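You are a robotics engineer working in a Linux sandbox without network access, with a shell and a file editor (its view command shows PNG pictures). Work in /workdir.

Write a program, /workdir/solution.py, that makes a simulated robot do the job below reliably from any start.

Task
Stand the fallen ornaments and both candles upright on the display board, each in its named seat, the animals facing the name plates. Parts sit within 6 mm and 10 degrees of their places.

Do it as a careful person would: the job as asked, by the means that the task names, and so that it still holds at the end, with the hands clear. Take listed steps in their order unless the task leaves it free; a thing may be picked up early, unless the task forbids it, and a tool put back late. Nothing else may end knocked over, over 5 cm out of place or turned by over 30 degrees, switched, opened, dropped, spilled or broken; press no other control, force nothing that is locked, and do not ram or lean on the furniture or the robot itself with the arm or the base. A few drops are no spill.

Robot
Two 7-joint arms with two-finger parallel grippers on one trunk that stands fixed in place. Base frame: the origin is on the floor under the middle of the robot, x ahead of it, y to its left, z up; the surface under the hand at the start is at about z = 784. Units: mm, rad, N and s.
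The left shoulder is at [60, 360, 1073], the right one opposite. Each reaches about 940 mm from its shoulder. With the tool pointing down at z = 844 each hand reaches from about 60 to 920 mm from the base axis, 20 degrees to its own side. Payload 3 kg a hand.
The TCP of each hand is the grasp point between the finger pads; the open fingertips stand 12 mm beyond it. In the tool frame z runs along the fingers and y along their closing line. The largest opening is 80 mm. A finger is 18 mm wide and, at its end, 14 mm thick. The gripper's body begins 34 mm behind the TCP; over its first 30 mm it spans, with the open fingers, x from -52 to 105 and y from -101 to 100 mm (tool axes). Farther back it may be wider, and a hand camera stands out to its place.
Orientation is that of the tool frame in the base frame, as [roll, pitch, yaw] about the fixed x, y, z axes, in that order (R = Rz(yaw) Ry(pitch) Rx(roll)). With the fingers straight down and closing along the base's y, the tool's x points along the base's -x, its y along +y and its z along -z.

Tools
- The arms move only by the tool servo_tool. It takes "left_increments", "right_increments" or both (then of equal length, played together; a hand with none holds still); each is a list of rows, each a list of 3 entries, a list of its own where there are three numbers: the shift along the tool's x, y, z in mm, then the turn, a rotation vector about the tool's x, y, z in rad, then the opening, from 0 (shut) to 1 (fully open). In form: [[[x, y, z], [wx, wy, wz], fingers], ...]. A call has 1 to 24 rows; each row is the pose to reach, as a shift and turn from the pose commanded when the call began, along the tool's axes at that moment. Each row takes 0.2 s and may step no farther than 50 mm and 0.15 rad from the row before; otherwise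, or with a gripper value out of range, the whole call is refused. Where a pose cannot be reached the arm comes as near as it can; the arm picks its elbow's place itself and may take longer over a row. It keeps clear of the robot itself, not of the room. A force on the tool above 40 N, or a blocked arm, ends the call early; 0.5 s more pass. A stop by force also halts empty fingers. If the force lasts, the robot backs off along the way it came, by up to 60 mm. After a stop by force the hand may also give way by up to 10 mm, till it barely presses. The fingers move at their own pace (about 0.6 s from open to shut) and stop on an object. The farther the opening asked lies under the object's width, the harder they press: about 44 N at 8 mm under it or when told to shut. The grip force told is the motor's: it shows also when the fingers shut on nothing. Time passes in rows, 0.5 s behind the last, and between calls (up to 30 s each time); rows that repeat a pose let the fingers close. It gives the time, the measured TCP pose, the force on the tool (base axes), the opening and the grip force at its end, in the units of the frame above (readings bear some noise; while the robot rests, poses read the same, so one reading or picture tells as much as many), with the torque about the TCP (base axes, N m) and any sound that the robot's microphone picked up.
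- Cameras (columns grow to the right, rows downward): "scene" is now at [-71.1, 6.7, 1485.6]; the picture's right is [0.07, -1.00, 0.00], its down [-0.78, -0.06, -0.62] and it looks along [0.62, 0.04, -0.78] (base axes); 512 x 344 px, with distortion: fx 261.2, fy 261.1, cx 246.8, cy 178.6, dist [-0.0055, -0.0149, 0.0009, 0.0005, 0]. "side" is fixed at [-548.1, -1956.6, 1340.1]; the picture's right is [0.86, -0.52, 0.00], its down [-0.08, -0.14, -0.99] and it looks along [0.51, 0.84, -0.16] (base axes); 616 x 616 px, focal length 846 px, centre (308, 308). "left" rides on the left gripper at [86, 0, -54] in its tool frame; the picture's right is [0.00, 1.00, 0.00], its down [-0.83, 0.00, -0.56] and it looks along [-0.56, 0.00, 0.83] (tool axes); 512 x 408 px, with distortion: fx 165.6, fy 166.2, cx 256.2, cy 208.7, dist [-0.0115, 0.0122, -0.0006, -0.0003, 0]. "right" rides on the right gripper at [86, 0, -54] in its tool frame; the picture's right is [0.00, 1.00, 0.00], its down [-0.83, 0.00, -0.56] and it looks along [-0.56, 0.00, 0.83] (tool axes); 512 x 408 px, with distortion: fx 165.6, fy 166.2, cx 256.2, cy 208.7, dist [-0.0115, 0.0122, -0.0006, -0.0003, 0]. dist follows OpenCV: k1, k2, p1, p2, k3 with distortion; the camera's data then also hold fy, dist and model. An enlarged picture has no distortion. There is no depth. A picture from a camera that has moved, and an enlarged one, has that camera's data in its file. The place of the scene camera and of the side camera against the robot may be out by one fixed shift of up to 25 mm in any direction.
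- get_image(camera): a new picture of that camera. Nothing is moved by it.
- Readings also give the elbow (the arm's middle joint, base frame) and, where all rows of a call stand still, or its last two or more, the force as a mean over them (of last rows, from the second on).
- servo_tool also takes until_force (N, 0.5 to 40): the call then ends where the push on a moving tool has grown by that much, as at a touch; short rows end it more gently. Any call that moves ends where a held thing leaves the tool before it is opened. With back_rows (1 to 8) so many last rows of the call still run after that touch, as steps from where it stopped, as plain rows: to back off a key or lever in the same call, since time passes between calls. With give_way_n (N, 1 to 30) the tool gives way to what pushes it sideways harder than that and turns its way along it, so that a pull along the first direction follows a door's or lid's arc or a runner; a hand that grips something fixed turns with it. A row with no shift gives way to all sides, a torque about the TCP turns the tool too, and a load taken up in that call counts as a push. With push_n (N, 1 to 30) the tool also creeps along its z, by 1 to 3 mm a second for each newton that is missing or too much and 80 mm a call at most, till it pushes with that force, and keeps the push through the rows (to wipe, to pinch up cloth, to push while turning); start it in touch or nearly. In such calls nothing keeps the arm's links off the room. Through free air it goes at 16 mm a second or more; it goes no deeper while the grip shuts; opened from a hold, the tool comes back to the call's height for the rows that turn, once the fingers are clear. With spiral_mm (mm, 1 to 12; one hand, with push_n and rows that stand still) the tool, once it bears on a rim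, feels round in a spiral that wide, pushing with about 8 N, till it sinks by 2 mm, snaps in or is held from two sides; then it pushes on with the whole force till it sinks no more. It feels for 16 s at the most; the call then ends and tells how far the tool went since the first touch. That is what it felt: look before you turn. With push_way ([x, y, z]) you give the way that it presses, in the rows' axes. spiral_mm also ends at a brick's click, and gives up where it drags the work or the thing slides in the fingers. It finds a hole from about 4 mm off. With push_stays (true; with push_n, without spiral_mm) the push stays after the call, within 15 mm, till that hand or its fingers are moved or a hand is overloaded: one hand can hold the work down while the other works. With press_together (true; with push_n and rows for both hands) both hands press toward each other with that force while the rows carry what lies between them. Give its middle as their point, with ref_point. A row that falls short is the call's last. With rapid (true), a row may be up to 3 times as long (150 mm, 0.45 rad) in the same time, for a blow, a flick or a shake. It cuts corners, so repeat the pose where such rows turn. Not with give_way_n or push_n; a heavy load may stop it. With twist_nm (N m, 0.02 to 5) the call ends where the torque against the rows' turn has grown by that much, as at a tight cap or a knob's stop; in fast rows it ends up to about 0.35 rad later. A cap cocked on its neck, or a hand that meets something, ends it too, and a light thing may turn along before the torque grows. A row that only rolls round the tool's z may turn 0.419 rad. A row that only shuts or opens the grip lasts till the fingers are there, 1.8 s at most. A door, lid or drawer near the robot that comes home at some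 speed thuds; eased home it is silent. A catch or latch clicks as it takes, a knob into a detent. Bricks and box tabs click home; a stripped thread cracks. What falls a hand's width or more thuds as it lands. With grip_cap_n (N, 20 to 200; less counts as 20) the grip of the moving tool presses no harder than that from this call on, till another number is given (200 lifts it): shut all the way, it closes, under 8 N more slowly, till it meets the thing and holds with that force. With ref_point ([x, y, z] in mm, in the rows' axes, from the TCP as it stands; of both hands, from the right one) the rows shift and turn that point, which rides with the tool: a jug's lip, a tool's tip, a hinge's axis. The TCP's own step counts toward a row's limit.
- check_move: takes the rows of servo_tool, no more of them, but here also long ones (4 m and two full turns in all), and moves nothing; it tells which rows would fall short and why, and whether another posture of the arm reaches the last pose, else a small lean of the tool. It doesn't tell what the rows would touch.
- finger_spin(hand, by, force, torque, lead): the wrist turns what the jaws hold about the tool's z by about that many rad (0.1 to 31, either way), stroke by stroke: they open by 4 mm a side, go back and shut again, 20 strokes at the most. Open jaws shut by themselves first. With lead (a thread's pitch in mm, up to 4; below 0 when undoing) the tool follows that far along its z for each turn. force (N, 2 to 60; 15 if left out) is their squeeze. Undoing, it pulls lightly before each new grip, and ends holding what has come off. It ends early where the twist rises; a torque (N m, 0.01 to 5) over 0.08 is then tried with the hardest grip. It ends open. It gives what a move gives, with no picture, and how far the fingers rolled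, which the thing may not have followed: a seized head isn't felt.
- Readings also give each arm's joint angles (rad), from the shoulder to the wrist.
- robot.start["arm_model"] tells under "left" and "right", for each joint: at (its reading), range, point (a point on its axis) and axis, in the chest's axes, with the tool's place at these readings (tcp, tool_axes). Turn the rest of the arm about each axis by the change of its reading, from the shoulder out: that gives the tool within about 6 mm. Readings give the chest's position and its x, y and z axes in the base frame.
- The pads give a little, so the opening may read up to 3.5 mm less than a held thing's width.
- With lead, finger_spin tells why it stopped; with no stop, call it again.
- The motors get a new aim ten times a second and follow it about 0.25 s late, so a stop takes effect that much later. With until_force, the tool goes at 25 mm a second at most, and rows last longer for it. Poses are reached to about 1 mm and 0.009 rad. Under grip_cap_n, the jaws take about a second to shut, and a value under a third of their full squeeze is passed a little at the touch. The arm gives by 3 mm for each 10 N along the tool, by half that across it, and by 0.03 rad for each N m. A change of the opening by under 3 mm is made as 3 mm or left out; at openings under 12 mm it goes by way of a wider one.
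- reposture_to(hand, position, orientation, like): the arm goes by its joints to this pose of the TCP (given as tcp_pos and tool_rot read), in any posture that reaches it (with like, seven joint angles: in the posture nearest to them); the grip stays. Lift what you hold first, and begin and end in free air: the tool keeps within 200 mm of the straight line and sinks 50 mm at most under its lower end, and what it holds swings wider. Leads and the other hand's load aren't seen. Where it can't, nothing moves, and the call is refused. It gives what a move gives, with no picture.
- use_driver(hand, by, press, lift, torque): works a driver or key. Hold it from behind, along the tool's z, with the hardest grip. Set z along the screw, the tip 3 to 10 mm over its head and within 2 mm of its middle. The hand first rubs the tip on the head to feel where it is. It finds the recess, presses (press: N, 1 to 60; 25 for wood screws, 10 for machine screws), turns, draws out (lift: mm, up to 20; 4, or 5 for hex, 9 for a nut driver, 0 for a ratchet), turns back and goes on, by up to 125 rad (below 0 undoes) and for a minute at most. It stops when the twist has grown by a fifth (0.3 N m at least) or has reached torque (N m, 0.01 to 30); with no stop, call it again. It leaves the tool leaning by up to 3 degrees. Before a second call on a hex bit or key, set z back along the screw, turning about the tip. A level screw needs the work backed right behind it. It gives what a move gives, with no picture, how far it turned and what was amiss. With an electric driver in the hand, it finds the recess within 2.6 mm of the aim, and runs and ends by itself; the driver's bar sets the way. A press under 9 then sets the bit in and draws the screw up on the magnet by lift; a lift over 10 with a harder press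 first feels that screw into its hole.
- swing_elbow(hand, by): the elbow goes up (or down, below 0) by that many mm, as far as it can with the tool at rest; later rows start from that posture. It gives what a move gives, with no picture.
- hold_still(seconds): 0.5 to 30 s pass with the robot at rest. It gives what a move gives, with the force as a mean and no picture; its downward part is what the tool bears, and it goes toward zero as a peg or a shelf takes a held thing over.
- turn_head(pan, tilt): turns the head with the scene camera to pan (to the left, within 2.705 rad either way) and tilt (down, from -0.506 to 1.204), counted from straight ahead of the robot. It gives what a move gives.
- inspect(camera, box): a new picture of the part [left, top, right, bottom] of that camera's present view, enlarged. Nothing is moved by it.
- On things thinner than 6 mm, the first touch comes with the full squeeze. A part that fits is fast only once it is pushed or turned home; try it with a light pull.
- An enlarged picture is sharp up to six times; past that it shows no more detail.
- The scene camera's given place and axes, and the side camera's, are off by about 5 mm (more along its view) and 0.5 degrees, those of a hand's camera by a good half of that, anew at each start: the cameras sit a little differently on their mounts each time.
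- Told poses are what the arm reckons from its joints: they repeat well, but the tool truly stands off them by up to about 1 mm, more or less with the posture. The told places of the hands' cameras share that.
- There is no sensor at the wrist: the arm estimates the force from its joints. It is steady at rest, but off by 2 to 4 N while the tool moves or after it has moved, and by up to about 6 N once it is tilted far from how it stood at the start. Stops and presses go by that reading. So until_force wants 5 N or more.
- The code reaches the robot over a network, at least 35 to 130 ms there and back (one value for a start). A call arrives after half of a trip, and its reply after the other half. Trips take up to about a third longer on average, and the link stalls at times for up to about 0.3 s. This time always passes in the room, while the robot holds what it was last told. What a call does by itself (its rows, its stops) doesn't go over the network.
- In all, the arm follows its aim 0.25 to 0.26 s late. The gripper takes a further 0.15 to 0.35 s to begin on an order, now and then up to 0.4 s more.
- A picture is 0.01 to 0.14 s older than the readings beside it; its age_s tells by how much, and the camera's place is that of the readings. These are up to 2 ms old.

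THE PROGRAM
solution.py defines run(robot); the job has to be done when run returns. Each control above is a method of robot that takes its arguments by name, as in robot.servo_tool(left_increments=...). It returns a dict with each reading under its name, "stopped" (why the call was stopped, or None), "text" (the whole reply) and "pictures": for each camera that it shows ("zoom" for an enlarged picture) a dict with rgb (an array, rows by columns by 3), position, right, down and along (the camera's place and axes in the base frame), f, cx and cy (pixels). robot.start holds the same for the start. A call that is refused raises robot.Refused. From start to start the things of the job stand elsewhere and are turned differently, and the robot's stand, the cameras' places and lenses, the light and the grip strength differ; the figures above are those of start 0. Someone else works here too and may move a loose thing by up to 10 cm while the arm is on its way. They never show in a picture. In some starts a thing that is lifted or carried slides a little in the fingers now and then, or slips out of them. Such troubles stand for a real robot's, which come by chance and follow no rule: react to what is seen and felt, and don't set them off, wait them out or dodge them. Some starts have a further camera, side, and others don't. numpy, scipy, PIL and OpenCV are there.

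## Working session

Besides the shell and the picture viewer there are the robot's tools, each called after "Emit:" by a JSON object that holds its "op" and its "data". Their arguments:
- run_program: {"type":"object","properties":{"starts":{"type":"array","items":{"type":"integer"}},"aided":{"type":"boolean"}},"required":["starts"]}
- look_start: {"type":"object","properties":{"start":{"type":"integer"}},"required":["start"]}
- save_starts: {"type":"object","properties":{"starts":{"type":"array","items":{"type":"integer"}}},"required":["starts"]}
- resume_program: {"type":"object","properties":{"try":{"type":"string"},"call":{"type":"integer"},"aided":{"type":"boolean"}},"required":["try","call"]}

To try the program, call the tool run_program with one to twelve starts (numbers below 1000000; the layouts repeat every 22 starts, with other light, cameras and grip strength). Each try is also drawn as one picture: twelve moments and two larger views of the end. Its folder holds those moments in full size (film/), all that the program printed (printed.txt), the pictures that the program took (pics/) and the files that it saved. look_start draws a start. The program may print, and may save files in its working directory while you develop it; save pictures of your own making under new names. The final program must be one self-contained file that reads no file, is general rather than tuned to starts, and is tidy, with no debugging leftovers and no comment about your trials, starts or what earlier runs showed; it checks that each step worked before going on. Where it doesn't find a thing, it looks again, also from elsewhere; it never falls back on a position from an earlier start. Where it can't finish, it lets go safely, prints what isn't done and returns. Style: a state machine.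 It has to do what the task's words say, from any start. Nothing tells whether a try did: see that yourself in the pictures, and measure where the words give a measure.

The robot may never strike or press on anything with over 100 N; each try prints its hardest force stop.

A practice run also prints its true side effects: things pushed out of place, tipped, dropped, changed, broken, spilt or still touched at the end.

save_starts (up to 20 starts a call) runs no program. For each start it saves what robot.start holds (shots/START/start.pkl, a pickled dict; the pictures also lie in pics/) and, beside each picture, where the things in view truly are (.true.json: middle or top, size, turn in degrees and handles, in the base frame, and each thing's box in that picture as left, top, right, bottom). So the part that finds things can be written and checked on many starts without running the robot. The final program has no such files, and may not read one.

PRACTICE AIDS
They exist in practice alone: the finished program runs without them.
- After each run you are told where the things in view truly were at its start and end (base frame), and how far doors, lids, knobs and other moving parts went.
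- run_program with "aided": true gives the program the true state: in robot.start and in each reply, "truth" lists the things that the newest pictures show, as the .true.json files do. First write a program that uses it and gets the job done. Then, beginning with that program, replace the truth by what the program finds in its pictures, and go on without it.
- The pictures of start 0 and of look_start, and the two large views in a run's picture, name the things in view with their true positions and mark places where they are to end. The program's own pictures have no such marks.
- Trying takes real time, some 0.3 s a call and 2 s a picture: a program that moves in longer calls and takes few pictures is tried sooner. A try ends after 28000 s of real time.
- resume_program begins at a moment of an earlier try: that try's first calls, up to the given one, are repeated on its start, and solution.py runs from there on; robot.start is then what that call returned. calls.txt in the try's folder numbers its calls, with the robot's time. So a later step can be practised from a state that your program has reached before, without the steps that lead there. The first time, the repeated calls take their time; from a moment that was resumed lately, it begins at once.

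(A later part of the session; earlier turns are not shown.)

```bash
cd /workdir; tools/lg 030_start17 100 134 150; echo ==16; tools/lg 030_start16 172 240 150 | grep -v "^lift\|^route\|^recover"
```

```text
 plan spray left place cost 1.0 [529. 356. 866. 180. -40. 90.] None
place spray call 242 view 79 t 370 real 551
 watch (np.float64(11.2), array([ 162., -276., 105.])) 0.3s
 load spray [80, 81] [0.87 0.88] moved [1.5 0. 0.9 0.1 0.8 0. ] err[ 0.3 1.6 -0.3] tilt 1/0 yaw -0/0.0 w 34.9 0.6s
 load spray [82, 83] [0.91 0.92] moved [ 0.4 -0.2 0.7 -0. 0.4 -0.1] err[ 0.2 2.8 -0.6] tilt 0/0 yaw 0/0.0 w 34.9 0.7s
 load spray [84, 85] [0.9 0.86] moved [ 0.4 -0.1 0.5 0.1 0.3 -0.1] err[ 0.1 2.5 -0.8] tilt 0/1 yaw 0/0.0 w 34.9 0.7s
 lower 6.0 [ 3.6 -0.1 -4.8 -0.1 -0.3 0.1] [1.5, -1.2, -0.6]
 load spray [86, 87] [0.79 0.82] moved [ 0. -0.2 0.1 0.1 0. -0.1] err[-0.1 3.2 -1.3] tilt 0/1 yaw -0/0.0 w 34.9 0.6s
 load spray [88, 89] [0.83 0.73] moved [ 0.4 0.1 0.3 0.1 -0.4 -0. ] err[-0.1 3.4 -0.5] tilt 0/1 yaw 0/0.0 w 34.9 0.7s
 lower 6.4 [ 4.2 0.4 -4.8 0.2 -0.3 0. ] [0.7, -0.4, -0.1]
 load spray [90, 91] [0.79 0.8 ] moved [-0.1 -0.3 0.6 0. 0. -0. ] err[-0.7 3.8 -1.3] tilt 0/1 yaw 0/0.0 w 34.9 0.8s
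 load spray [92, 93] [0.81 0.73] moved [ 0.5 -0.2 0.2 0.1 -0.4 -0.1] err[-0.7 4.3 -0.4] tilt 0/1 yaw 0/0.0 w 34.9 0.6s
 lower 5.9 [ 3.6 -0.4 -4.6 -0.2 -0.1 -0. ] [1.1, -0.6, -0.2]
 load spray [94, 95] [0.61 0.78] moved [-0.2 -0.2 0.6 0.1 0.2 0. ] err[-0.8 4.5 -1.9] tilt 0/1 yaw -0/-1.0 w 34.9 0.6s
 load spray [96, 97] [0.79 0.69] moved [ 0.3 0.3 -0. 0.2 -0.4 -0.1] err[-0.6 4.5 -1. ] tilt 1/1 yaw 1/0.0 w 34.9 0.6s
 lower 5.6 [ 3.2 0.3 -4.5 -0.1 0.1 0.3] [0.6, -0.7, -0.4]
 load spray [98, 99] [0.48 0.72] moved [-0.3 -0.2 0.4 -0.2 0.3 -0.1] err[-1.1 4.1 -2.2] tilt 0/1 yaw -0/-1.0 w 34.9 1.2s
 load spray [100, 101] [0.77 0.65] moved [ 0.4 -0.1 -0.1 0.1 -0.2 -0.1] err[-1.3 5.1 -1.9] tilt 0/1 yaw 0/-1.0 w 34.9 0.6s
 lower -0.3 [-0.5 -0.1 -0. 0.4 0.3 -0.2] [1.6, -1.4, -1.1]
 load spray [102, 103] [0.4 0.52] moved [-0.2 0.3 0.6 0. 0.5 -0.1] err[-0.6 5.4 -2. ] tilt 1/1 yaw 0/-1.0 w 34.9 1.0s
 sits True [-0. 2.8 -0.8 0.8 0.1 0.5] err[-0.6 5.4 -2. ] tilt 1/1 yaw 0/-1.0
verify spray call 314 view 106 t 433 real 674
 locate spray [104, 105] [0.87 0.38] moved [4.88 3.94] err[ 0.8 0.9 -1. ] tilt 0/0 yaw -3/-1.0
 sits True [-0.1 1.8 0.1 -0.1 0.1 1.8] err[-0.7 5.3 -1.1] tilt 0/0 yaw 2/-1.0
==16
 plan candle right place cost 0.3 [ 530. 23. 834. -180. 0. -120.] None
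place candle call 386 view 119 t 632 real 902
 watch (np.float64(5.6), array([-126., 219., 69.])) 0.4s
 load candle [120, 121] [0.77 0.71] moved [ 0.4 -0.6 -1.1 0.5 -1.6 -0. ] err[ 0.4 -0.1 0. ] tilt 2/1 yaw 60/66.0 w 50.2 0.5s
 load candle [122, 123] [0.81 0.72] moved [-0.1 0.4 0.2 0.2 0. 0. ] err[-0. -0.2 0.8] tilt 0/2 yaw 60/67.0 w 50.2 0.7s
 lower 1.5 [ 0.5 0.1 -1.5 -0. -0.1 0.1] [-0.8, -0.9, -2.0]
 load candle [124, 125] [0.31 0.74] moved [-0.5 -0.4 -2. 0.1 4.3 0.1] err[ 0.7 -0.6 2.4] tilt 4/2 yaw 60/66.0 w 50.2 3.6s
 sits False [-2.8 -0.5 3.6 -0.1 4.2 -0.1] err[ 0.7 -0.6 2.4] tilt 4/2 yaw 60/66.0
 load candle [126, 127] [0.84 0.81] moved [-0.2 0. 1.6 0.2 -1. -0. ] err[ 0.4 -0. 0.3] tilt 1/2 yaw 60/66.0 w 50.2 0.5s
 load candle [128, 129] [0.84 0.79] moved [-0. 0.1 0.2 0. -0.4 -0. ] err[ 0.2 -0.1 0.4] tilt 0/1 yaw 60/67.0 w 50.2 0.6s
 lower 0.9 [-0.3 -0.5 -0.9 0.2 0.2 0.1] [-1.5, -2.0, 0.3]
 load candle [130, 131] [0.43 0.63] moved [ 2. 0.3 -6.4 0. 1.4 0. ] err[-0.2 -1.9 7.1] tilt 2/1 yaw 60/66.0 w 50.2 3.7s
 sits False [-2.9 -0.5 7.2 -0.2 1.6 -0.1] err[-0.2 -1.9 7.1] tilt 2/1 yaw 60/66.0
 load candle [132, 133] [0.76 0.79] moved [-1.9 -0.5 6.3 0. -1. -0. ] err[ 0.8 -0.2 0.1] tilt 1/2 yaw 60/66.0 w 50.2 0.7s
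 load candle [134, 135] [0.87 0.8 ] moved [ 0.4 0.1 0.1 0.1 -0.2 -0. ] err[ 1.2 -0.1 0.5] tilt 0/1 yaw 60/66.0 w 50.2 0.6s
 lower 0.8 [-0.4 0.7 -0.8 0.1 0. 0.1] [-2.1, 1.1, -1.1]
 load candle [136, 137] [0.28 0.68] moved [-0.4 -0.1 -5.6 -0.2 1. 0.2] err[ 0.8 -0.3 6.2] tilt 1/1 yaw 60/66.0 w 50.2 7.6s
 sits False [ 1.1 -1.6 6.4 0. 1.1 -0.2] err[ 0.8 -0.3 6.2] tilt 1/1 yaw 60/66.0
 load candle [138, 139] [0.83 0.8 ] moved [-0.1 0.2 5.6 -0.1 -0.8 -0. ] err[0.6 0.1 0.6] tilt 1/2 yaw 60/66.0 w 50.2 0.8s
 load candle [140, 141] [0.86 0.8 ] moved [ 0.2 0.1 -0.1 0.1 -0.2 -0. ] err[0.5 0.2 0.1] tilt 0/1 yaw 60/67.0 w 50.2 0.7s
 lower 0.8 [-0.4 -0.7 -0.8 -0.1 -0.2 0.1] [-0.5, 1.9, -1.2]
 load candle [142, 143] [0.34 0.74] moved [ 0.6 -0.1 -3.4 -0.1 4.3 0.2] err[ 0.3 -1.1 4.1] tilt 4/0 yaw 60/66.0 w 50.2 4.3s
 sits False [-4.4 1.5 4.3 0.3 4.2 -0.2] err[ 0.3 -1.1 4.1] tilt 4/0 yaw 60/66.0
 load candle [144, 145] [0.82 0.78] moved [-0.8 0.2 2.9 0. -3.2 -0. ] err[ 1. -0.7 1.7] tilt 3/4 yaw 60/67.0 w 50.2 0.6s
 load candle [146, 147] [0.84 0.83] moved [ 0.1 -0.2 0.5 0.1 -0.3 -0. ] err[0.9 0.1 0.3] tilt 1/2 yaw 60/67.0 w 50.2 0.7s
 lower 0.8 [-0. 0.1 -0.8 -0. 0.3 -0.2] [-1.0, 0.9, -0.8]
 load candle [148, 149] [0.31 0.69] moved [-0.3 0. -6.6 -0.5 1.8 0.2] err[ 0.4 -0.1 7.2] tilt 2/0 yaw 60/67.0 w 50.2 6.5s
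 sits False [0.4 1.3 7.4 0.5 2.1 0.1] err[ 0.4 -0.1 7.2] tilt 2/0 yaw 60/67.0
 load candle [150, 151] [0.78 0.78] moved [ 0.1 -0.4 6.5 0.3 -1.2 -0. ] err[ 0.5 -0.7 0.2] tilt 1/2 yaw 60/67.0 w 50.2 0.7s
 load candle [152, 153] [0.87 0.81] moved [ 0.1 0.1 -0.3 0.1 -0.4 -0. ] err[ 0.3 -0.1 0.3] tilt 0/1 yaw 60/67.0 w 50.2 0.6s
 lower 1.2 [-0.2 -0.3 -1.2 0.3 -0.1 0.1] [-0.1, 1.0, 0.7]
 load candle [154, 155] [0.24 0.7 ] moved [ 0.6 -0. -1.1 -0.3 3.5 -0.1] err[ 0.4 -0.9 2.1] tilt 3/1 yaw 60/67.0 w 50.2 7.0s
 sits False [-4.4 -1.3 2.3 -0. 3.4 0. ] err[ 0.4 -0.9 2.1] tilt 3/1 yaw 60/67.0
 TROUBLE the candle does not go into its seat
 plan candle right place cost 0.3 [ 529. 24. 832. 179. 6. -120.] None
place candle call 485 view 156 t 751 real 1139
 watch (np.float64(5.0), array([-126., 218., 72.])) 0.3s
 load candle [157, 158] [0.85 0.76] moved [-0.8 0.1 0.7 0.1 -2.6 -0. ] err[1. 0.7 0.8] tilt 3/4 yaw 60/67.0 w 50.2 0.6s
 load candle [159, 160] [0.88 0.79] moved [ 0.3 -0.3 0.5 0.1 -0.6 -0. ] err[0.8 0.2 1. ] tilt 1/2 yaw 60/66.0 w 50.2 0.6s
 lower 0.8 [-0. -0.1 -0.8 0. 0.2 -0.3] [-1.8, 0.8, 1.2]
 load candle [161, 162] [0.24 0.74] moved [-2. -0. -3.5 -0.3 4.5 -0. ] err[1.2 1. 4.2] tilt 5/0 yaw 60/67.0 w 50.2 6.2s
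 sits False [-1.3 0. 4.5 0.3 4.7 0.4] err[1.2 1. 4.2] tilt 5/0 yaw 60/67.0
 load candle [163, 164] [0.89 0.8 ] moved [ 1.9 -0.1 4. 0.1 -3.8 -0. ] err[1. 0.2 0.8] tilt 4/5 yaw 60/66.0 w 50.2 0.7s
 load candle [165, 166] [0.85 0.81] moved [ 0. 0.1 0.1 0.1 -0.3 -0. ] err[ 0.6 -0.6 0.6] tilt 0/1 yaw 60/66.0 w 50.2 0.5s
 lower 0.5 [-0.2 0.1 -0.4 0.1 0.3 0. ] [0.8, -1.8, -0.3]
 load candle [167, 168] [0.26 0.73] moved [ 0.2 -0.1 -1. -0.1 2. 0. ] err[ 0.3 -0.3 1.3] tilt 2/0 yaw 60/66.0 w 50.2 6.2s
 sits True [-1.7 0. 1.5 0. 2.3 -0.1] err[ 0.3 -0.3 1.3] tilt 2/0 yaw 60/66.0
verify candle call 522 view 171 t 795 real 1221
 locate candle [169, 170] [0.87 0.5 ] moved [2.24 2.37] err[-0.6 1.7 1. ] tilt 0/0 yaw 60/66.0
 sits True [-0.2 0.2 0.6 0.3 -0.2 -0.1] err[ 0.3 -0.3 0.5] tilt 0/0 yaw 60/66.0
```

```bash
cd /workdir && wc -l src/*.py && cat src/10_geometry.py src/30_arm.py src/35_shapes.py
```

```text
   175 src/10_geometry.py
   163 src/30_arm.py
   282 src/35_shapes.py
    44 src/36_room.py
   245 src/40_hand.py
   152 src/50_camera.py
    94 src/52_board.py
   238 src/54_finder.py
    82 src/60_cell.py
    92 src/62_reach.py
   108 src/64_survey.py
   174 src/66_search.py
   264 src/70_plans.py
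   162 src/80_skills.py
   164 src/90_job.py
  2439 total
"""Stands the fallen ornaments and both candles in their named seats on the display board.

The cameras are first set true on the board. Each thing is then found by fitting a model of its form
to the pictures, gripped where there is room, turned upright (by way of the table or the other hand
where one grip cannot do it), lowered into its seat by sight and touch, and checked there.

Units are mm, N and s; angles are in degrees, save for joints and twists (rad). A pose is a 4 x 4 matrix.
"""
import functools
import itertools
import math

import cv2
import numpy as np
from scipy import ndimage
from scipy.sparse.csgraph import dijkstra
from scipy.spatial.distance import cdist
from scipy.spatial.transform import Rotation


class Trouble(Exception):
    """A step did not work; the state machine recovers and looks again."""


class Refusal(Trouble):
    """The robot would not do a call, and nothing has moved."""


# ------------------------------------------------------------------ geometry

DEG = math.pi / 180
X, Y, Z = np.eye(3)
HANDS = ("left", "right")
NOTHING = np.array([(0, 0, -1e4, 0)])       # one ball (x, y, z, radius) far from everything


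def unit(v):
    v = np.asarray(v, float)
    return v / np.linalg.norm(v, axis=-1, keepdims=True)


def turn(axis, degrees):
    return Rotation.from_rotvec(np.asarray(axis, float) * degrees * DEG).as_matrix()


def rotvec(matrix):
    return Rotation.from_matrix(matrix).as_rotvec()


def euler(matrix):
    """Roll, pitch and yaw."""
    yaw = math.atan2(matrix[1, 0], matrix[0, 0])
    rest = turn(Z, -yaw / DEG) @ matrix
    return [math.atan2(-rest[1, 2], rest[1, 1]), math.atan2(-rest[2, 0], rest[0, 0]), yaw]


def pose(rotation=None, position=(0, 0, 0)):
    result = np.eye(4)
    if rotation is not None:
        result[:3, :3] = rotation
    result[:3, 3] = position
    return result


def inverse(frame):
    return np.linalg.inv(frame)


def apply(frames, points):
    """Points (n, 3) or one point through one frame or a stack of frames."""
    points = np.asarray(points, float)
    moved = np.atleast_2d(points) @ np.swapaxes(frames[..., :3, :3], -1, -2) + frames[..., None, :3, 3]
    return moved[..., 0, :] if points.ndim == 1 else moved


def shifted(frame, shift):
    """The frame moved along the base axes."""
    return pose(None, shift) @ frame


def backed(tool, distance):
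    """The tool drawn back along its fingers."""
    return tool @ pose(None, (0, 0, -distance))


def twist(change):
    """A small motion from a shift and a rotation vector."""
    return pose(Rotation.from_rotvec(change[3:]).as_matrix(), change[:3])


def difference(a, b, at=(0, 0, 0)):
    """Distance in mm (of the point 'at') and angle in degrees between two frames."""
    angle = np.linalg.norm(rotvec(a[:3, :3].T @ b[:3, :3])) / DEG
    return float(np.linalg.norm(apply(a, at) - apply(b, at))), float(angle)


def departs(a, b, distance, angle, at=(0, 0, 0)):
    return np.greater(difference(a, b, at), (distance, angle)).any()


def nearest(frames, frame):
    return min(frames, key=lambda one: difference(one, frame)[1])


def tool_pose(position, approach, closing):
    z = unit(approach)
    y = unit(closing - z * np.dot(closing, z))
    return pose(np.column_stack([np.cross(y, z), y, z]), position)


def looking(eye, target):
    """A frame at the eye whose z points at the target."""
    sight = unit(target - eye)
    return tool_pose(eye, sight, np.eye(3)[np.abs(sight).argmin()])


def hanging(position, yaw=0, lean=0):
    """The tool pointing down, turned about the vertical and leant toward its camera."""
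    return pose(turn(Z, yaw) @ turn(Y, 180 - lean), position)


class Boxes:
    """Oriented boxes, each given as (frame, lower corner, upper corner)."""

    def __init__(self, boxes):
        self.boxes = [(frame, np.array(low, float), np.array(high, float)) for frame, low, high in boxes]
        self.axes = np.hstack([frame[:3, :3] for frame, _, _ in self.boxes])
        self.offset = np.hstack([apply(frame, (low + high) / 2) @ frame[:3, :3] for frame, low, high in self.boxes])
        self.half = np.array([(high - low) / 2 for _, low, high in self.boxes])

    def distance(self, points):
        """Signed distance of each point to the nearest box."""
        out = np.abs(points @ self.axes - self.offset).reshape(points.shape[:-1] + self.half.shape) - self.half
        deepest = np.maximum(np.maximum(out[..., 0], out[..., 1]), out[..., 2])
        out = np.maximum(out, 0)
        return (np.sqrt(np.einsum("...i,...i->...", out, out)) + np.minimum(deepest, 0)).min(-1)

    def cut(self, eye, points, grow):
        """Whether a box, grown a little, lies between the eye and each point."""
        start = (eye @ self.axes - self.offset).reshape(self.half.shape)
        way = ((points - eye) @ self.axes).reshape((-1,) + self.half.shape)
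        way[way == 0] = 1e-9
        middle, spread = -start / way, (self.half + grow) / np.abs(way)
        enter, leave = (middle - spread).max(2), (middle + spread).min(2)
        return ((enter < leave) & (enter > 0) & (enter < 1.02)).any(1)

    def edge_points(self, spacing):
        points = []
        for frame, low, high in self.boxes:
            counts = np.ceil((high - low) / spacing).astype(int) + 1
            grid = np.array(list(itertools.product(*map(np.linspace, low, high, counts))))
            points.append(apply(frame, grid[((grid == low) | (grid == high)).sum(1) >= 2]))
        return np.vstack(points)

    def moved(self, frame):
        return [(frame @ own, low, high) for own, low, high in self.boxes]


def move_balls(frames, balls):
    centres = apply(frames, balls[..., :3])
    return np.concatenate([centres, np.broadcast_to(balls[..., 3:], centres.shape[:-1] + (1,))], -1)


def screened(eye, points, balls):
    """Whether a ball lies between the eye and each point."""
    centres, ranges = balls[:, :3] - eye, np.linalg.norm(points - eye, axis=1, keepdims=True)
    along = ((points - eye) / ranges) @ centres.T
    return (((centres ** 2).sum(1) - along ** 2 < (balls[:, 3] + 1) ** 2) & (along > 0) & (along < ranges)).any(1)


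def ball_gaps(moving, fixed):
    """Least gap between each set of moving balls (n, k, 4) and the fixed balls (m, 4)."""
    flat = moving.reshape(-1, 4)
    gaps = (cdist(flat[:, :3], fixed[:, :3]) - fixed[:, 3]).min(1) - flat[:, 3]
    return gaps.reshape(moving.shape[:2]).min(1)


# ------------------------------------------------------- the robot's own body

OPENING = 80.0
PAD_MIDDLE, FINGERTIP = 3.0, 12.0
WRIST_BALLS = np.array([(0, 0, -135, 46), (0, 0, -175, 46), (0, 0, -210, 47), (42, 55, -140, 30),
                        (42, -55, -140, 30), (0, 80, -120, 16), (0, -80, -120, 16)], float)


class Gripper:
    """The hand's outline in its tool frame, for one opening."""

    known = {}

    def __init__(self, opening):
        half, same = opening / 2, np.eye(4)
        fingers = [(side, low, high) for side in (same, pose(turn(Z, 180))) for low, high in (
            ((-9, half, -7), (9, half + 14, FINGERTIP)),
            ((-10, half + 3, -15), (10, half + 20, -7)),
            ((-10.5, half + 3, -34), (10.5, half + 26.5, -15)))]
        body = [(same, (-20, -101, -46), (20, 101, -34)),
                (same, (-25, -102, -114), (25, 102, -46)),
                (same, (-53, -16, -84), (-25, 16, -41)),
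                (pose(turn(Y, -34), (90.5, 0, -64.5)), (-12.5, -16, -16), (12.5, 16, 16)),
                (pose(turn(Y, -21), (52, 0, -82)), (-30, -7, -7), (30, 7, 7))]
        self.in_view = Boxes(fingers + [(same, (-20, -101, -46), (11, 101, -35.5))])
        self.boxes = Boxes(fingers + body)
        self.points = np.pad(self.boxes.edge_points(26), ((0, 0), (0, 1)))
        self.fine_points = np.pad(self.boxes.edge_points(6), ((0, 0), (0, 1)))

    @classmethod
    def at(cls, opening):
        opening = round(float(np.clip(opening, 0, OPENING)))
        if opening not in cls.known:
            cls.known[opening] = cls(opening)
        return cls.known[opening]


class Obstacles:
    """Boxes and balls that a hand, its arm and its load have to keep clear of."""

    def __init__(self, boxes, balls):
        self.boxes = Boxes(boxes)
        self.balls = np.vstack([*balls, NOTHING])

    def near(self, balls, reach=60):
        centres, radii = balls[..., :3].reshape(-1, 3), balls[..., 3:].reshape(-1, 1)
        low, high = (centres - radii).min(0) - reach, (centres + radii).max(0) + reach
        inside = ((self.balls[:, :3] + self.balls[:, 3:] > low) & (self.balls[:, :3] - self.balls[:, 3:] < high)).all(1)
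        inside[-1] = True
        return self.balls[inside]

    def hide(self, eye, points):
        return screened(eye, points, self.balls) | self.boxes.cut(eye, points, 0)

    def ball_gap(self, balls):
        """Clearance of each set of balls (n, k, 4)."""
        to_boxes = (self.boxes.distance(balls[..., :3]) - balls[..., 3]).min(1)
        return np.minimum(to_boxes, ball_gaps(balls, self.near(balls)))

    def hand_gap(self, tools, opening):
        """Clearance of the gripper and its wrist at each tool pose (n, 4, 4)."""
        gripper = Gripper.at(opening)
        points = move_balls(tools, gripper.points)
        near = self.near(points)
        to_balls = (gripper.boxes.distance(apply(inverse(tools), near[:, :3])) - near[:, 3]).min(1)
        to_boxes = self.boxes.distance(points[..., :3]).min(1)
        return np.minimum(np.minimum(to_balls, to_boxes), self.ball_gap(move_balls(tools, WRIST_BALLS)))


class Arm:
    """Kinematics and rough outline of one arm, from the robot's arm model."""

    REST = np.array([0, -0.3, 0, 2.2, 0, 1.2, -0.4])
    STIFFNESS = np.array([0.05, 0.1, 0.6, 0, 0.15, 0, 0.02])
    ELBOW_STRETCHED = 0.64

    def __init__(self, model, chest):
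        self.at = np.array(model["at"])
        self.low, self.high = np.array(model["range"]).T
        self.low[3] = self.ELBOW_STRETCHED
        self.points = apply(chest, model["point"])
        self.axes = unit(model["axis"]) @ chest[:3, :3].T
        self.tool = chest @ pose(Rotation.from_matrix(np.array(model["tool_axes"]).T).as_matrix(), model["tcp"])
        self.cross = np.array([np.cross(np.eye(3), axis) for axis in self.axes])
        self.shoulder = self.points[1]
        self.column = np.array([(*(self.shoulder - Z * drop), radius)
                                for drop, radius in ((0, 125), (110, 70), (190, 75), (270, 100))])
        upper, elbow, wrist = self.points[2], self.points[3], self.points[4]
        back = self.axes[4] * np.sign(self.axes[4] @ (elbow - wrist))
        inward = -self.axes[5] * np.sign(self.shoulder[1])
        balls = [(2, self.shoulder + (upper - self.shoulder) * t, 66) for t in (0.45, 0.75)]
        balls += [(3, elbow + self.axes[3] * side, 62) for side in (-50, 50)]
        balls += [(4, wrist + back * along + inward * side, radius) for along, side, radius in (
            (330, 0, 62), (270, 0, 60), (215, 15, 60), (165, 60, 50), (115, 82, 44), (65, 88, 46),
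            (0, 78, 55), (0, 30, 56), (0, 0, 54))]
        self.link = np.array([link for link, _, _ in balls])
        self.balls = np.array([(*centre, radius) for _, centre, radius in balls])

    def links(self, joints):
        """Motion of each link from the model's posture: (n, 7, 4, 4) for joints (n, 7)."""
        angle = (joints - self.at)[..., None, None]
        steps = np.zeros(joints.shape + (4, 4))
        steps[..., :3, :3] = np.eye(3) + np.sin(angle) * self.cross + (1 - np.cos(angle)) * (self.cross @ self.cross)
        steps[..., :3, 3] = self.points - np.einsum("nkij,kj->nki", steps[..., :3, :3], self.points)
        steps[..., 3, 3] = 1
        for k in range(1, 7):
            steps[:, k] = steps[:, k - 1] @ steps[:, k]
        return steps

    def outline(self, joints):
        """Tool poses and the balls of the links."""
        links = self.links(joints)
        own = links[:, self.link]
        balls = np.tile(self.balls, (len(joints), 1, 1))
        balls[..., :3] = np.einsum("nkij,kj->nki", own[..., :3, :3], self.balls[:, :3]) + own[..., :3, 3]
        return links[:, 6] @ self.tool, balls

    def load_gap(self, tools, links, load):
        """Clearance of a load (balls in the tool frame) from the arm itself, at each of its outlines."""
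        own = np.concatenate([links[:, :-4], np.tile(self.column, (len(links), 1, 1))], 1)
        return ball_gaps(move_balls(inverse(tools), own), load)

    def refine(self, tools, joints, rounds, relax):
        """Damped least squares from the given joints; returns the joints and which of them arrived."""
        joints = joints.copy()
        for k in range(rounds):
            links = self.links(joints)
            now = links[:, 6] @ self.tool
            error = np.hstack([(tools[:, :3, 3] - now[:, :3, 3]) / 300,
                               rotvec(tools[:, :3, :3] @ np.swapaxes(now[:, :3, :3], 1, 2))])
            axes = np.einsum("nkij,kj->nki", links[..., :3, :3], self.axes)
            points = np.einsum("nkij,kj->nki", links[..., :3, :3], self.points) + links[..., :3, 3]
            jacobian = np.concatenate([np.cross(axes, now[:, None, :3, 3] - points) / 300, axes], 2)
            pull = np.zeros_like(joints)
            if relax and k < rounds - 6:
                pull = 0.6 * self.STIFFNESS * (self.REST - joints)
                pull += np.maximum(0, self.low + 0.4 - joints) - np.maximum(0, joints - self.high + 0.4)
            rest = error - np.einsum("nki,nk->ni", jacobian, pull)
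            solved = np.linalg.solve(np.swapaxes(jacobian, 1, 2) @ jacobian + 1e-3 * np.eye(6), rest[..., None])
            step = pull + (jacobian @ solved)[..., 0]
            step *= np.minimum(1, 0.5 / np.maximum(np.abs(step).max(1, keepdims=True), 1e-9))
            joints = np.clip(joints + step, self.low + 0.08, self.high - 0.08)
        return joints, np.linalg.norm(error, axis=1) < 0.003

    def postures(self, tools):
        """Several postures for each tool pose (n, k, 7) and their costs (n, k), infinite where there is none."""
        seeds = np.array([(0, 0.1, 0, 2.0, q5, 1.2, q7) for q5 in (-1.2, 1.2) for q7 in (-2.6, -0.8, 1.0)])
        seeds = np.tile(seeds, (len(tools), 1, 1))
        wrist = apply(tools, (0, 0, -200)) - self.shoulder
        seeds[..., 0] = np.arctan2(wrist[:, 1], wrist[:, 0])[:, None] * self.axes[0, 2]
        joints, found = self.refine(np.repeat(tools, seeds.shape[1], 0), seeds.reshape(-1, 7), 32, True)
        return joints.reshape(seeds.shape), np.where(found, self.awkwardness(joints), np.inf).reshape(seeds.shape[:2])

    def awkwardness(self, joints):
< truncated lines 349-400 >
... sign, folds, bool(foliage)
        self.grips = [(*grip, False) for grip in grips] + [(*grip, True) for grip in rough_grips]
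        self.rests = [turn(Y, pitch) @ turn(X, roll) for roll, pitch in rests]
        self.discs, self.creases = discs, creases
        self.foliage = np.array(foliage, float).reshape(-1, 4)
        self.parts, balls = [], [self.foliage]
        for colour, kind, spheres in parts:
            spheres = np.array(spheres, float)
            if kind in (ONE, PAIR):
                for side in (1, -1)[:1 + kind]:
                    self.parts.append((colour, spheres * (1, side, 1, 1)))
                    balls += [self.strung(a, b) for a, b in itertools.combinations_with_replacement(self.parts[-1][1], 2)]
            else:
                self.parts.append((colour, np.vstack([self.ring(sphere, kind, 32 if kind == ROUND else 4) for sphere in spheres])))
                balls.append(self.packed(spheres[0], spheres[-1], kind))
        self.spheres = np.vstack([spheres for _, spheres in self.parts])
        self.balls = np.unique(np.vstack(balls).round(2), axis=0)
        low, high = (self.spheres[:, :3] - self.spheres[:, 3:]).min(0), (self.spheres[:, :3] + self.spheres[:, 3:]).max(0)
        self.centre, self.radius, self.height = (low + high) / 2, np.linalg.norm(high - low) / 2, high[2]
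        self.least_width = (high - low).min()
        marked = np.vstack([self.foliage] + [spheres for colour, spheres in self.parts if colour == sign])
        self.sign_centre = np.average(marked[:, :3], 0, marked[:, 3] ** 2)

    @staticmethod
    def strung(a, b):
        return np.linspace(a, b, 1 + math.ceil(np.linalg.norm((a - b)[:3]) / max(5, 0.8 * min(a[3], b[3]))))

    @staticmethod
    def ring(sphere, kind, count):
        angles = (np.arange(count) / count + 1 / 8) * 2 * math.pi
        around = np.column_stack([np.cos(angles), np.sin(angles)])
        if kind == SQUARE:
            around /= np.abs(around).max(1, keepdims=True)
        return np.hstack([around * sphere[0], np.tile(sphere[2:], (count, 1))])

    def packed(self, bottom, top, kind, radius=7.0):
        """Balls that line the walls of a round or square part."""
        bottom, top = [np.array([x + r - radius, 0, z + end * (r - radius), radius])
                       for (x, _, z, r), end in ((bottom, -1), (top, 1))]
        if top[2] < bottom[2]:
            return np.zeros((0, 4))
        layers = np.linspace(bottom, top, 2 + int((top[2] - bottom[2]) / 12))
        return np.vstack([self.ring(layer, kind, 8 if top[0] < 13 else 16) for layer in layers])

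    def silhouettes(self, local, count):
        """Each part's silhouette for an eye that sees the thing at this pose: corners and supporting lines."""
        angles = np.arange(count) * 2 * math.pi / count
        ways = np.column_stack([np.cos(angles), np.sin(angles)])
        centres, radii = apply(local, self.spheres[:, :3]), self.spheres[:, 3:]
        along, depth = centres[:, :2] @ ways.T, np.maximum(centres[:, 2:], radii + 1)
        reach = (along * depth + radii * np.sqrt(along ** 2 + depth ** 2 - radii ** 2)) / (depth ** 2 - radii ** 2)
        ends = np.cumsum([0] + [len(spheres) for _, spheres in self.parts])
        outermost = np.array([first + reach[first:end].argmax(0) for first, end in zip(ends, ends[1:])])
        lines = reach[outermost, np.arange(count)]
        normals = unit(np.dstack([np.broadcast_to(ways, lines.shape + (2,)), -lines]))
        return centres[outermost] + normals * radii[outermost], lines, ways

    def outline(self, frame, eye, spacing=1.5):
        """Points on the outline as seen from the eye, their outward normals and what each belongs to."""
        sight = looking(eye, apply(frame, self.centre))
        corners, lines, ways = self.silhouettes(inverse(sight) @ frame, 48)
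        sides = (np.roll(corners, -1, 1) - corners).reshape(-1, 3)
        normals = np.cross(sides, unit(corners.reshape(-1, 3)))
        lengths = np.linalg.norm(normals, axis=1)
        ends = np.cumsum(lengths)
        stations = np.arange(spacing / 2, ends[-1], spacing)
        side = np.searchsorted(ends, stations)
        points = corners.reshape(-1, 3)[side] + sides[side] * (1 - (ends[side] - stations) / lengths[side])[:, None]
        part = side // len(ways)
        outside = (((points[:, :2] / points[:, 2:]) @ ways.T)[:, None] - lines).max(2) * points[:, 2:]
        outside[np.arange(len(points)), part] = 1
        free = outside.min(1) > 0.05
        colours = np.array([colour for colour, _ in self.parts])
        pieces = [(apply(sight, points[free]), unit(normals[side[free]]) @ sight[:3, :3].T, colours[part[free]])]
        for rim in self.disc_rims(frame, eye):
            across = unit(np.cross(np.roll(rim, -1, 0) - np.roll(rim, 1, 0), rim - eye))
            near = (rim - rim.mean(0)) @ unit(eye - rim.mean(0)) > -2
            pieces.append((rim[near], across[near], np.full(near.sum(), "pale")))
        for ends, faces, kind in self.creases:
            (first, last), faces = apply(frame, ends), faces @ frame[:3, :3].T
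            if (faces @ unit(eye - (first + last) / 2)).min() > 0.15:
                line = np.linspace(first, last, int(np.linalg.norm(last - first) / spacing))
                pieces.append((line, unit(np.cross(last - first, line - eye)), np.full(len(line), kind)))
        return [np.concatenate(column) for column in zip(*pieces)]

    def disc_rims(self, frame, eye):
        """The rims of the discs that face the eye."""
        own = apply(inverse(frame), eye)
        return [apply(frame, self.ring((radius, 0, z, 0), ROUND, 48)[:, :3])
                for z, radius, facing in self.discs if unit(own - Z * z)[2] * facing > 0.2]

    def landmarks(self, frame):
        """A few points spread over the thing."""
        return apply(frame, self.spheres[::1 + len(self.spheres) // 16, :3])

    def lowest(self, frame):
        """Height of the lowest point, foliage aside."""
        return float((apply(frame, self.spheres[:, :3])[:, 2] - self.spheres[:, 3]).min())

    def resting(self, rotation, place):
        """The pose with this rotation that has its centre over a place on the ground."""
        frame = pose(rotation, np.asarray(place, float) - rotation @ self.centre)
        return shifted(frame, Z * (place[2] - self.lowest(frame)))

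    def variants(self, frame):
        """All poses that cannot be told from this one."""
        count = 1 if self.leafy else self.folds
        if self.discs and abs(frame[2, 2]) < 0.7:
            frame = tool_pose(frame[:3, 3], frame[:3, 2], Z)
        return np.array([frame @ pose(turn(Z, 360 * k / count)) for k in range(count)])

    def grasps(self):
        """All ways to grip along the grips that keep the hand clear of the thing."""
        found = []
        for point, closing, angles, cost, rough in self.grips:
            across = unit(np.cross(closing, np.cross(-Z if abs(closing[2]) < 0.7 else Y, closing)))
            for angle, flip, (depth, toll) in itertools.product(angles, (1, -1), DEPTHS):
                tool = backed(tool_pose(point, turn(closing, angle) @ across, closing * flip), FINGERTIP - depth)
                balls = move_balls(inverse(tool), self.balls)
                outside = np.maximum(np.abs(balls[:, [0, 2]] - (0, PAD_MIDDLE)) - 9, 0)
                bulge = balls[:, 3] ** 2 - (outside ** 2).sum(1)
                sides, bulge = balls[bulge > 0, 1], np.sqrt(bulge[bulge > 0])
                if not len(sides):
                    continue
                low, high = (sides - bulge).min(), (sides + bulge).max()
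                grasp = Grasp(tool @ pose(None, Y * (low + high) / 2), high - low, cost + toll, rough)
                balls[:, 1] -= (low + high) / 2
                swept = np.vstack([balls + (0, 0, back, 0) for back in (0, 8, 16, 28)])
                slack = (Gripper.at(grasp.opening).boxes.distance(swept[:, :3]) - swept[:, 3]).min()
                pinched = (Gripper.at(grasp.width + 1).boxes.distance(balls[:, :3]) - balls[:, 3]).min()
                if slack > 1.5 and pinched > -0.5 and abs(low + high) < 10:
                    grasp.cost += max(0, 4 - slack) / 3
                    found.append(grasp)
        return found


def animal_grips(waist, height, hip, shoulder, feet):
    """Across the flanks, from back to belly between the legs, or from back to feet. Places are along the body."""
    grips = [((waist, 0, height), Y, ALL_ROUND, 0)]
    grips += [((x, 0, height - 2), Y, range(-40, 41, 10), abs(x - waist) / 40)
              for x in (hip, (hip + waist) / 2, (waist + shoulder) / 2, shoulder)]
    for roll in range(-30, 31, 10):
        closing = turn(X, roll) @ Z
        grips += [((waist - back, 0, height), closing, SIDEWAYS, abs(roll) / 100 + back / 20) for back in (0, 3)]
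        grips += [((x, 0, height) - 9 * closing, closing, SIDEWAYS, 0.5 + abs(roll) / 50) for x in feet if abs(roll) < 30]
    return grips


def head_grips(x, z):
    """By the head of an animal that lies on its side."""
    return [((x, 0, z), turn(Y, pitch) @ Z, ALL_ROUND[::2], 0) for pitch in (-40, -20, 0, 20, 40)]


def pot_grips():
    """From each of the four sides, under the leaves; the higher, the nearer to the centre of weight."""
    return [(turn(Z, yaw) @ (-19.5, 0, z), turn(Z, yaw) @ Y, range(-60, -121, -10), (64 - z) / 8)
            for yaw in range(0, 360, 90) for z in (34, 44, 54, 64)]


def pot_creases():
    """The corners of the walls, and both borders of the light band round the top."""
    side = [([(26.4, 26.4, 8), (33.9, 33.9, 72)], [X, Y], "corner"),
            ([(35.5, -31, 81), (35.5, 31, 81)], [X, Z], "band"), ([(33.8, 30, 82.4), (33.8, -30, 82.4)], [Z], "band")]
    return [(ends @ turn(Z, yaw), faces @ turn(Z, yaw), kind) for yaw in range(0, 360, 90) for ends, faces, kind in side]


SHAPES = {
    "lion": Shape([
        ("ochre", ONE, [(-19.2, 0, 36.7, 11.4), (19.1, 0, 36.8, 13.4)]),
        ("brown", ONE, [(31.3, 0, 44.8, 16.1)]),
        ("ochre", ONE, [(43.2, 0, 45.8, 9.6), (53.3, 0, 41.9, 5.1)]),
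        ("ochre", PAIR, [(-21.1, 8.5, 29.6, 6.1), (-21.2, 8.6, 4.2, 4.2)]),
        ("ochre", PAIR, [(21.2, 8.6, 29.4, 6.0), (21.2, 8.6, 4.2, 4.2)]),
        ("ochre", ONE, [(-30.6, 0, 41.5, 1.6), (-41.6, 0, 20.9, 2.4)])],
        "ochre", SIDE_RESTS, animal_grips(0, 37, -18, 23, (-19,)), head_grips(31, 45)),
    "panda": Shape([
        ("white", ONE, [(-15.0, 0, 33.5, 16.6), (6.9, 0, 34.6, 17.1)]),
        ("black", ONE, [(17.7, 0, 35.0, 16.9)]),
        ("white", ONE, [(38.9, 0, 40.0, 13.6), (50.7, 0, 36.4, 6.7)]),
        ("black", PAIR, [(36.0, 10.7, 52.0, 3.9)]),
        ("black", PAIR, [(-19.0, 10.2, 24.1, 7.5), (-19.2, 10.1, 5.3, 5.3)]),
        ("black", PAIR, [(19.0, 10.0, 25.8, 7.6), (19.1, 10.1, 5.4, 5.4)]),
        ("black", ONE, [(-11.6, 0, 26.7, 9.8), (12.4, 0, 27.2, 9.7)])],
        "black", SIDE_RESTS, animal_grips(0, 34, -17, 19, (-17, 17)), head_grips(39, 40)),
    "rhino": Shape([
        ("slate", ONE, [(-18.0, 0, 36.1, 16.4), (18.9, 0, 36.6, 17.8)]),
        ("slate", ONE, [(31.2, 0, 36.1, 13.1), (55.2, 0, 27.4, 7.3)]),
        ("slate", ONE, [(57.5, 0, 33.6, 3.4), (63.2, 0, 48.0, 0.8)]),
        ("slate", PAIR, [(36.3, 6.8, 49.6, 1.8)]),
        ("slate", PAIR, [(-19.8, 10.8, 27.5, 8.6), (-20.0, 11.2, 6.0, 6.0)]),
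        ("slate", PAIR, [(20.3, 10.7, 28.9, 8.6), (20.1, 11.2, 6.0, 6.0)]),
        ("slate", ONE, [(-33.3, 0, 41.2, 2.3), (-38.0, 0, 26.4, 1.5)])],
        "slate", SIDE_RESTS, animal_grips(0, 36, -18, 20, (-18, 18)), head_grips(44, 32)),
    "tiger": Shape([
        ("orange", ONE, [(-22.3, 0, 40.3, 12.9), (21.1, 0, 35.5, 13.4)]),
        ("orange", PAIR, [(27.4, 4.1, 49.6, 8.2), (31.2, 8.3, 39.9, 8.6)]),
        ("orange", ONE, [(31.4, 0, 35.1, 13.2), (50.7, 0, 42.9, 9.2)]),
        ("orange", ONE, [(59.5, 0, 41.7, 13.5), (69.2, 0, 38.1, 9.7), (59.4, 7.5, 35.3, 6.8), (59.4, -7.5, 35.3, 6.8)]),
        ("orange", PAIR, [(55.3, 12.5, 55.9, 3.0), (57.0, 7.7, 50.1, 4.4)]),
        ("orange", ONE, [(28.5, 9.4, 32.1, 6.8), (33.4, 10.1, 5.2, 3.3)]),
        ("orange", ONE, [(34.1, 10.1, 3.8, 3.8), (38.5, 10.1, 2.9, 3.0)]),
        ("orange", ONE, [(28.8, -9.8, 31.4, 6.8), (25.8, -10.3, 7.1, 3.5)]),
        ("orange", ONE, [(27.2, -10.3, 3.9, 3.7), (31.5, -10.2, 3.1, 3.0)]),
        ("orange", ONE, [(-21.5, 7.2, 39.2, 8.4), (-13.6, 9.4, 22.1, 5.6)]),
        ("orange", ONE, [(-17.9, 9.7, 18.2, 3.5), (-15.4, 9.7, 6.0, 3.1)]),
        ("orange", ONE, [(-14.3, 9.8, 3.4, 3.3), (-9.5, 9.9, 2.9, 2.9)]),
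        ("orange", ONE, [(-21.3, -7.1, 38.4, 9.5), (-22.2, -10.7, 24.6, 5.9)]),
        ("orange", ONE, [(-25.1, -10.5, 23.1, 5.5), (-39.4, -10.7, 15.2, 3.3)]),
        ("orange", ONE, [(-40.5, -10.8, 14.5, 3.3), (-37.5, -10.7, 3.3, 3.1)]),
        ("orange", ONE, [(-37.0, -10.6, 3.3, 3.3), (-32.6, -10.6, 3.0, 2.9)]),
        ("orange", ONE, [(-32.0, 0, 45.3, 3.5), (-41.8, 0.3, 38.6, 2.3)]),
        ("orange", ONE, [(-41.9, 0.5, 36.0, 2.3), (-48.3, 2.3, 17.3, 2.0)]),
        ("orange", ONE, [(-49.8, 2.3, 15.7, 2.1), (-59.8, 2.5, 13.6, 1.9)])],
        "orange", SIDE_RESTS, animal_grips(7, 38, -20, 30, (31,)), head_grips(62, 41)),
    "candle": Shape(
        [("gold", ROUND, [(19.65, 0, 4.6, 4.6), (24.8, 0, 62.0, 0.5)])],
        "gold", ((0, 0), (-88, 0), (180, 0)),
        [((0, 0, z), X, HALF_ROUND, abs(z - 33) / 40) for z in (31, 40, 47)] + [((0, 0, 31), Z, (0,), 1.0)],
        [((0, 0, 31), turn(Y, skew) @ X, range(50, 131, 20), abs(skew) / 15) for skew in (-30, -15, 15, 30)]
        + [((0, 0, 31), turn(axis, skew) @ Z, (0,), abs(skew) / 15) for axis in (X, Y) for skew in (-10, 10)],
        folds=12, discs=((0, 15.0, -1), (62.5, 22.4, 1))),
    "spray": Shape([
        ("green", SQUARE, [(13.7, 0, 3.6, 3.6), (13.9, 0, 27.5, 3.7)]),
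        ("white", SQUARE, [(13.5, 0, 29.5, 4.1), (13.65, 0, 78.1, 4.4)]),
        ("grey", ROUND, [(11.2, 0, 82.0, 1.2), (10.35, 0, 106.05, 1.75)])],
        "green", ((0, 0), (90, 0)),
        [((0, 0, z), X, HALF_ROUND, abs(z - 46) / 60) for z in (46, 60, 73)], folds=4),
    "pot": Shape(
        [("white", SQUARE, [(24.3, 0, 2.5, 2.5), (33.1, 0, 78.6, 3.0)])],
        "leaf", ((0, 0), (0, 84)), pot_grips(), folds=4, creases=pot_creases(),
        foliage=[(-49, -10, 95, 14), (-2, -36, 98, 18), (10, 0, 114, 33), (-86, -4, 131, 36), (-41, 16, 135, 51),
                 (-34, 64, 138, 29), (-86, -56, 142, 24), (-142, -36, 150, 20), (-34, -88, 154, 27), (-30, -4, 162, 63),
                 (-96, 12, 168, 48), (-2, -36, 182, 50), (-90, -72, 194, 36), (-106, -136, 198, 27), (-58, -100, 210, 42),
                 (-58, 48, 210, 40), (-16, -114, 222, 42), (-22, 0, 226, 74), (-86, -160, 234, 23), (-134, -144, 240, 36),
                 (-46, -12, 238, 58), (18, -60, 242, 39), (18, 84, 262, 23), (-76, -128, 270, 30), (2, -44, 270, 56),
                 (10, -120, 274, 21), (-18, -32, 282, 49), (26, -76, 298, 40), (34, 62, 302, 32), (18, 0, 294, 44)]),
}
```

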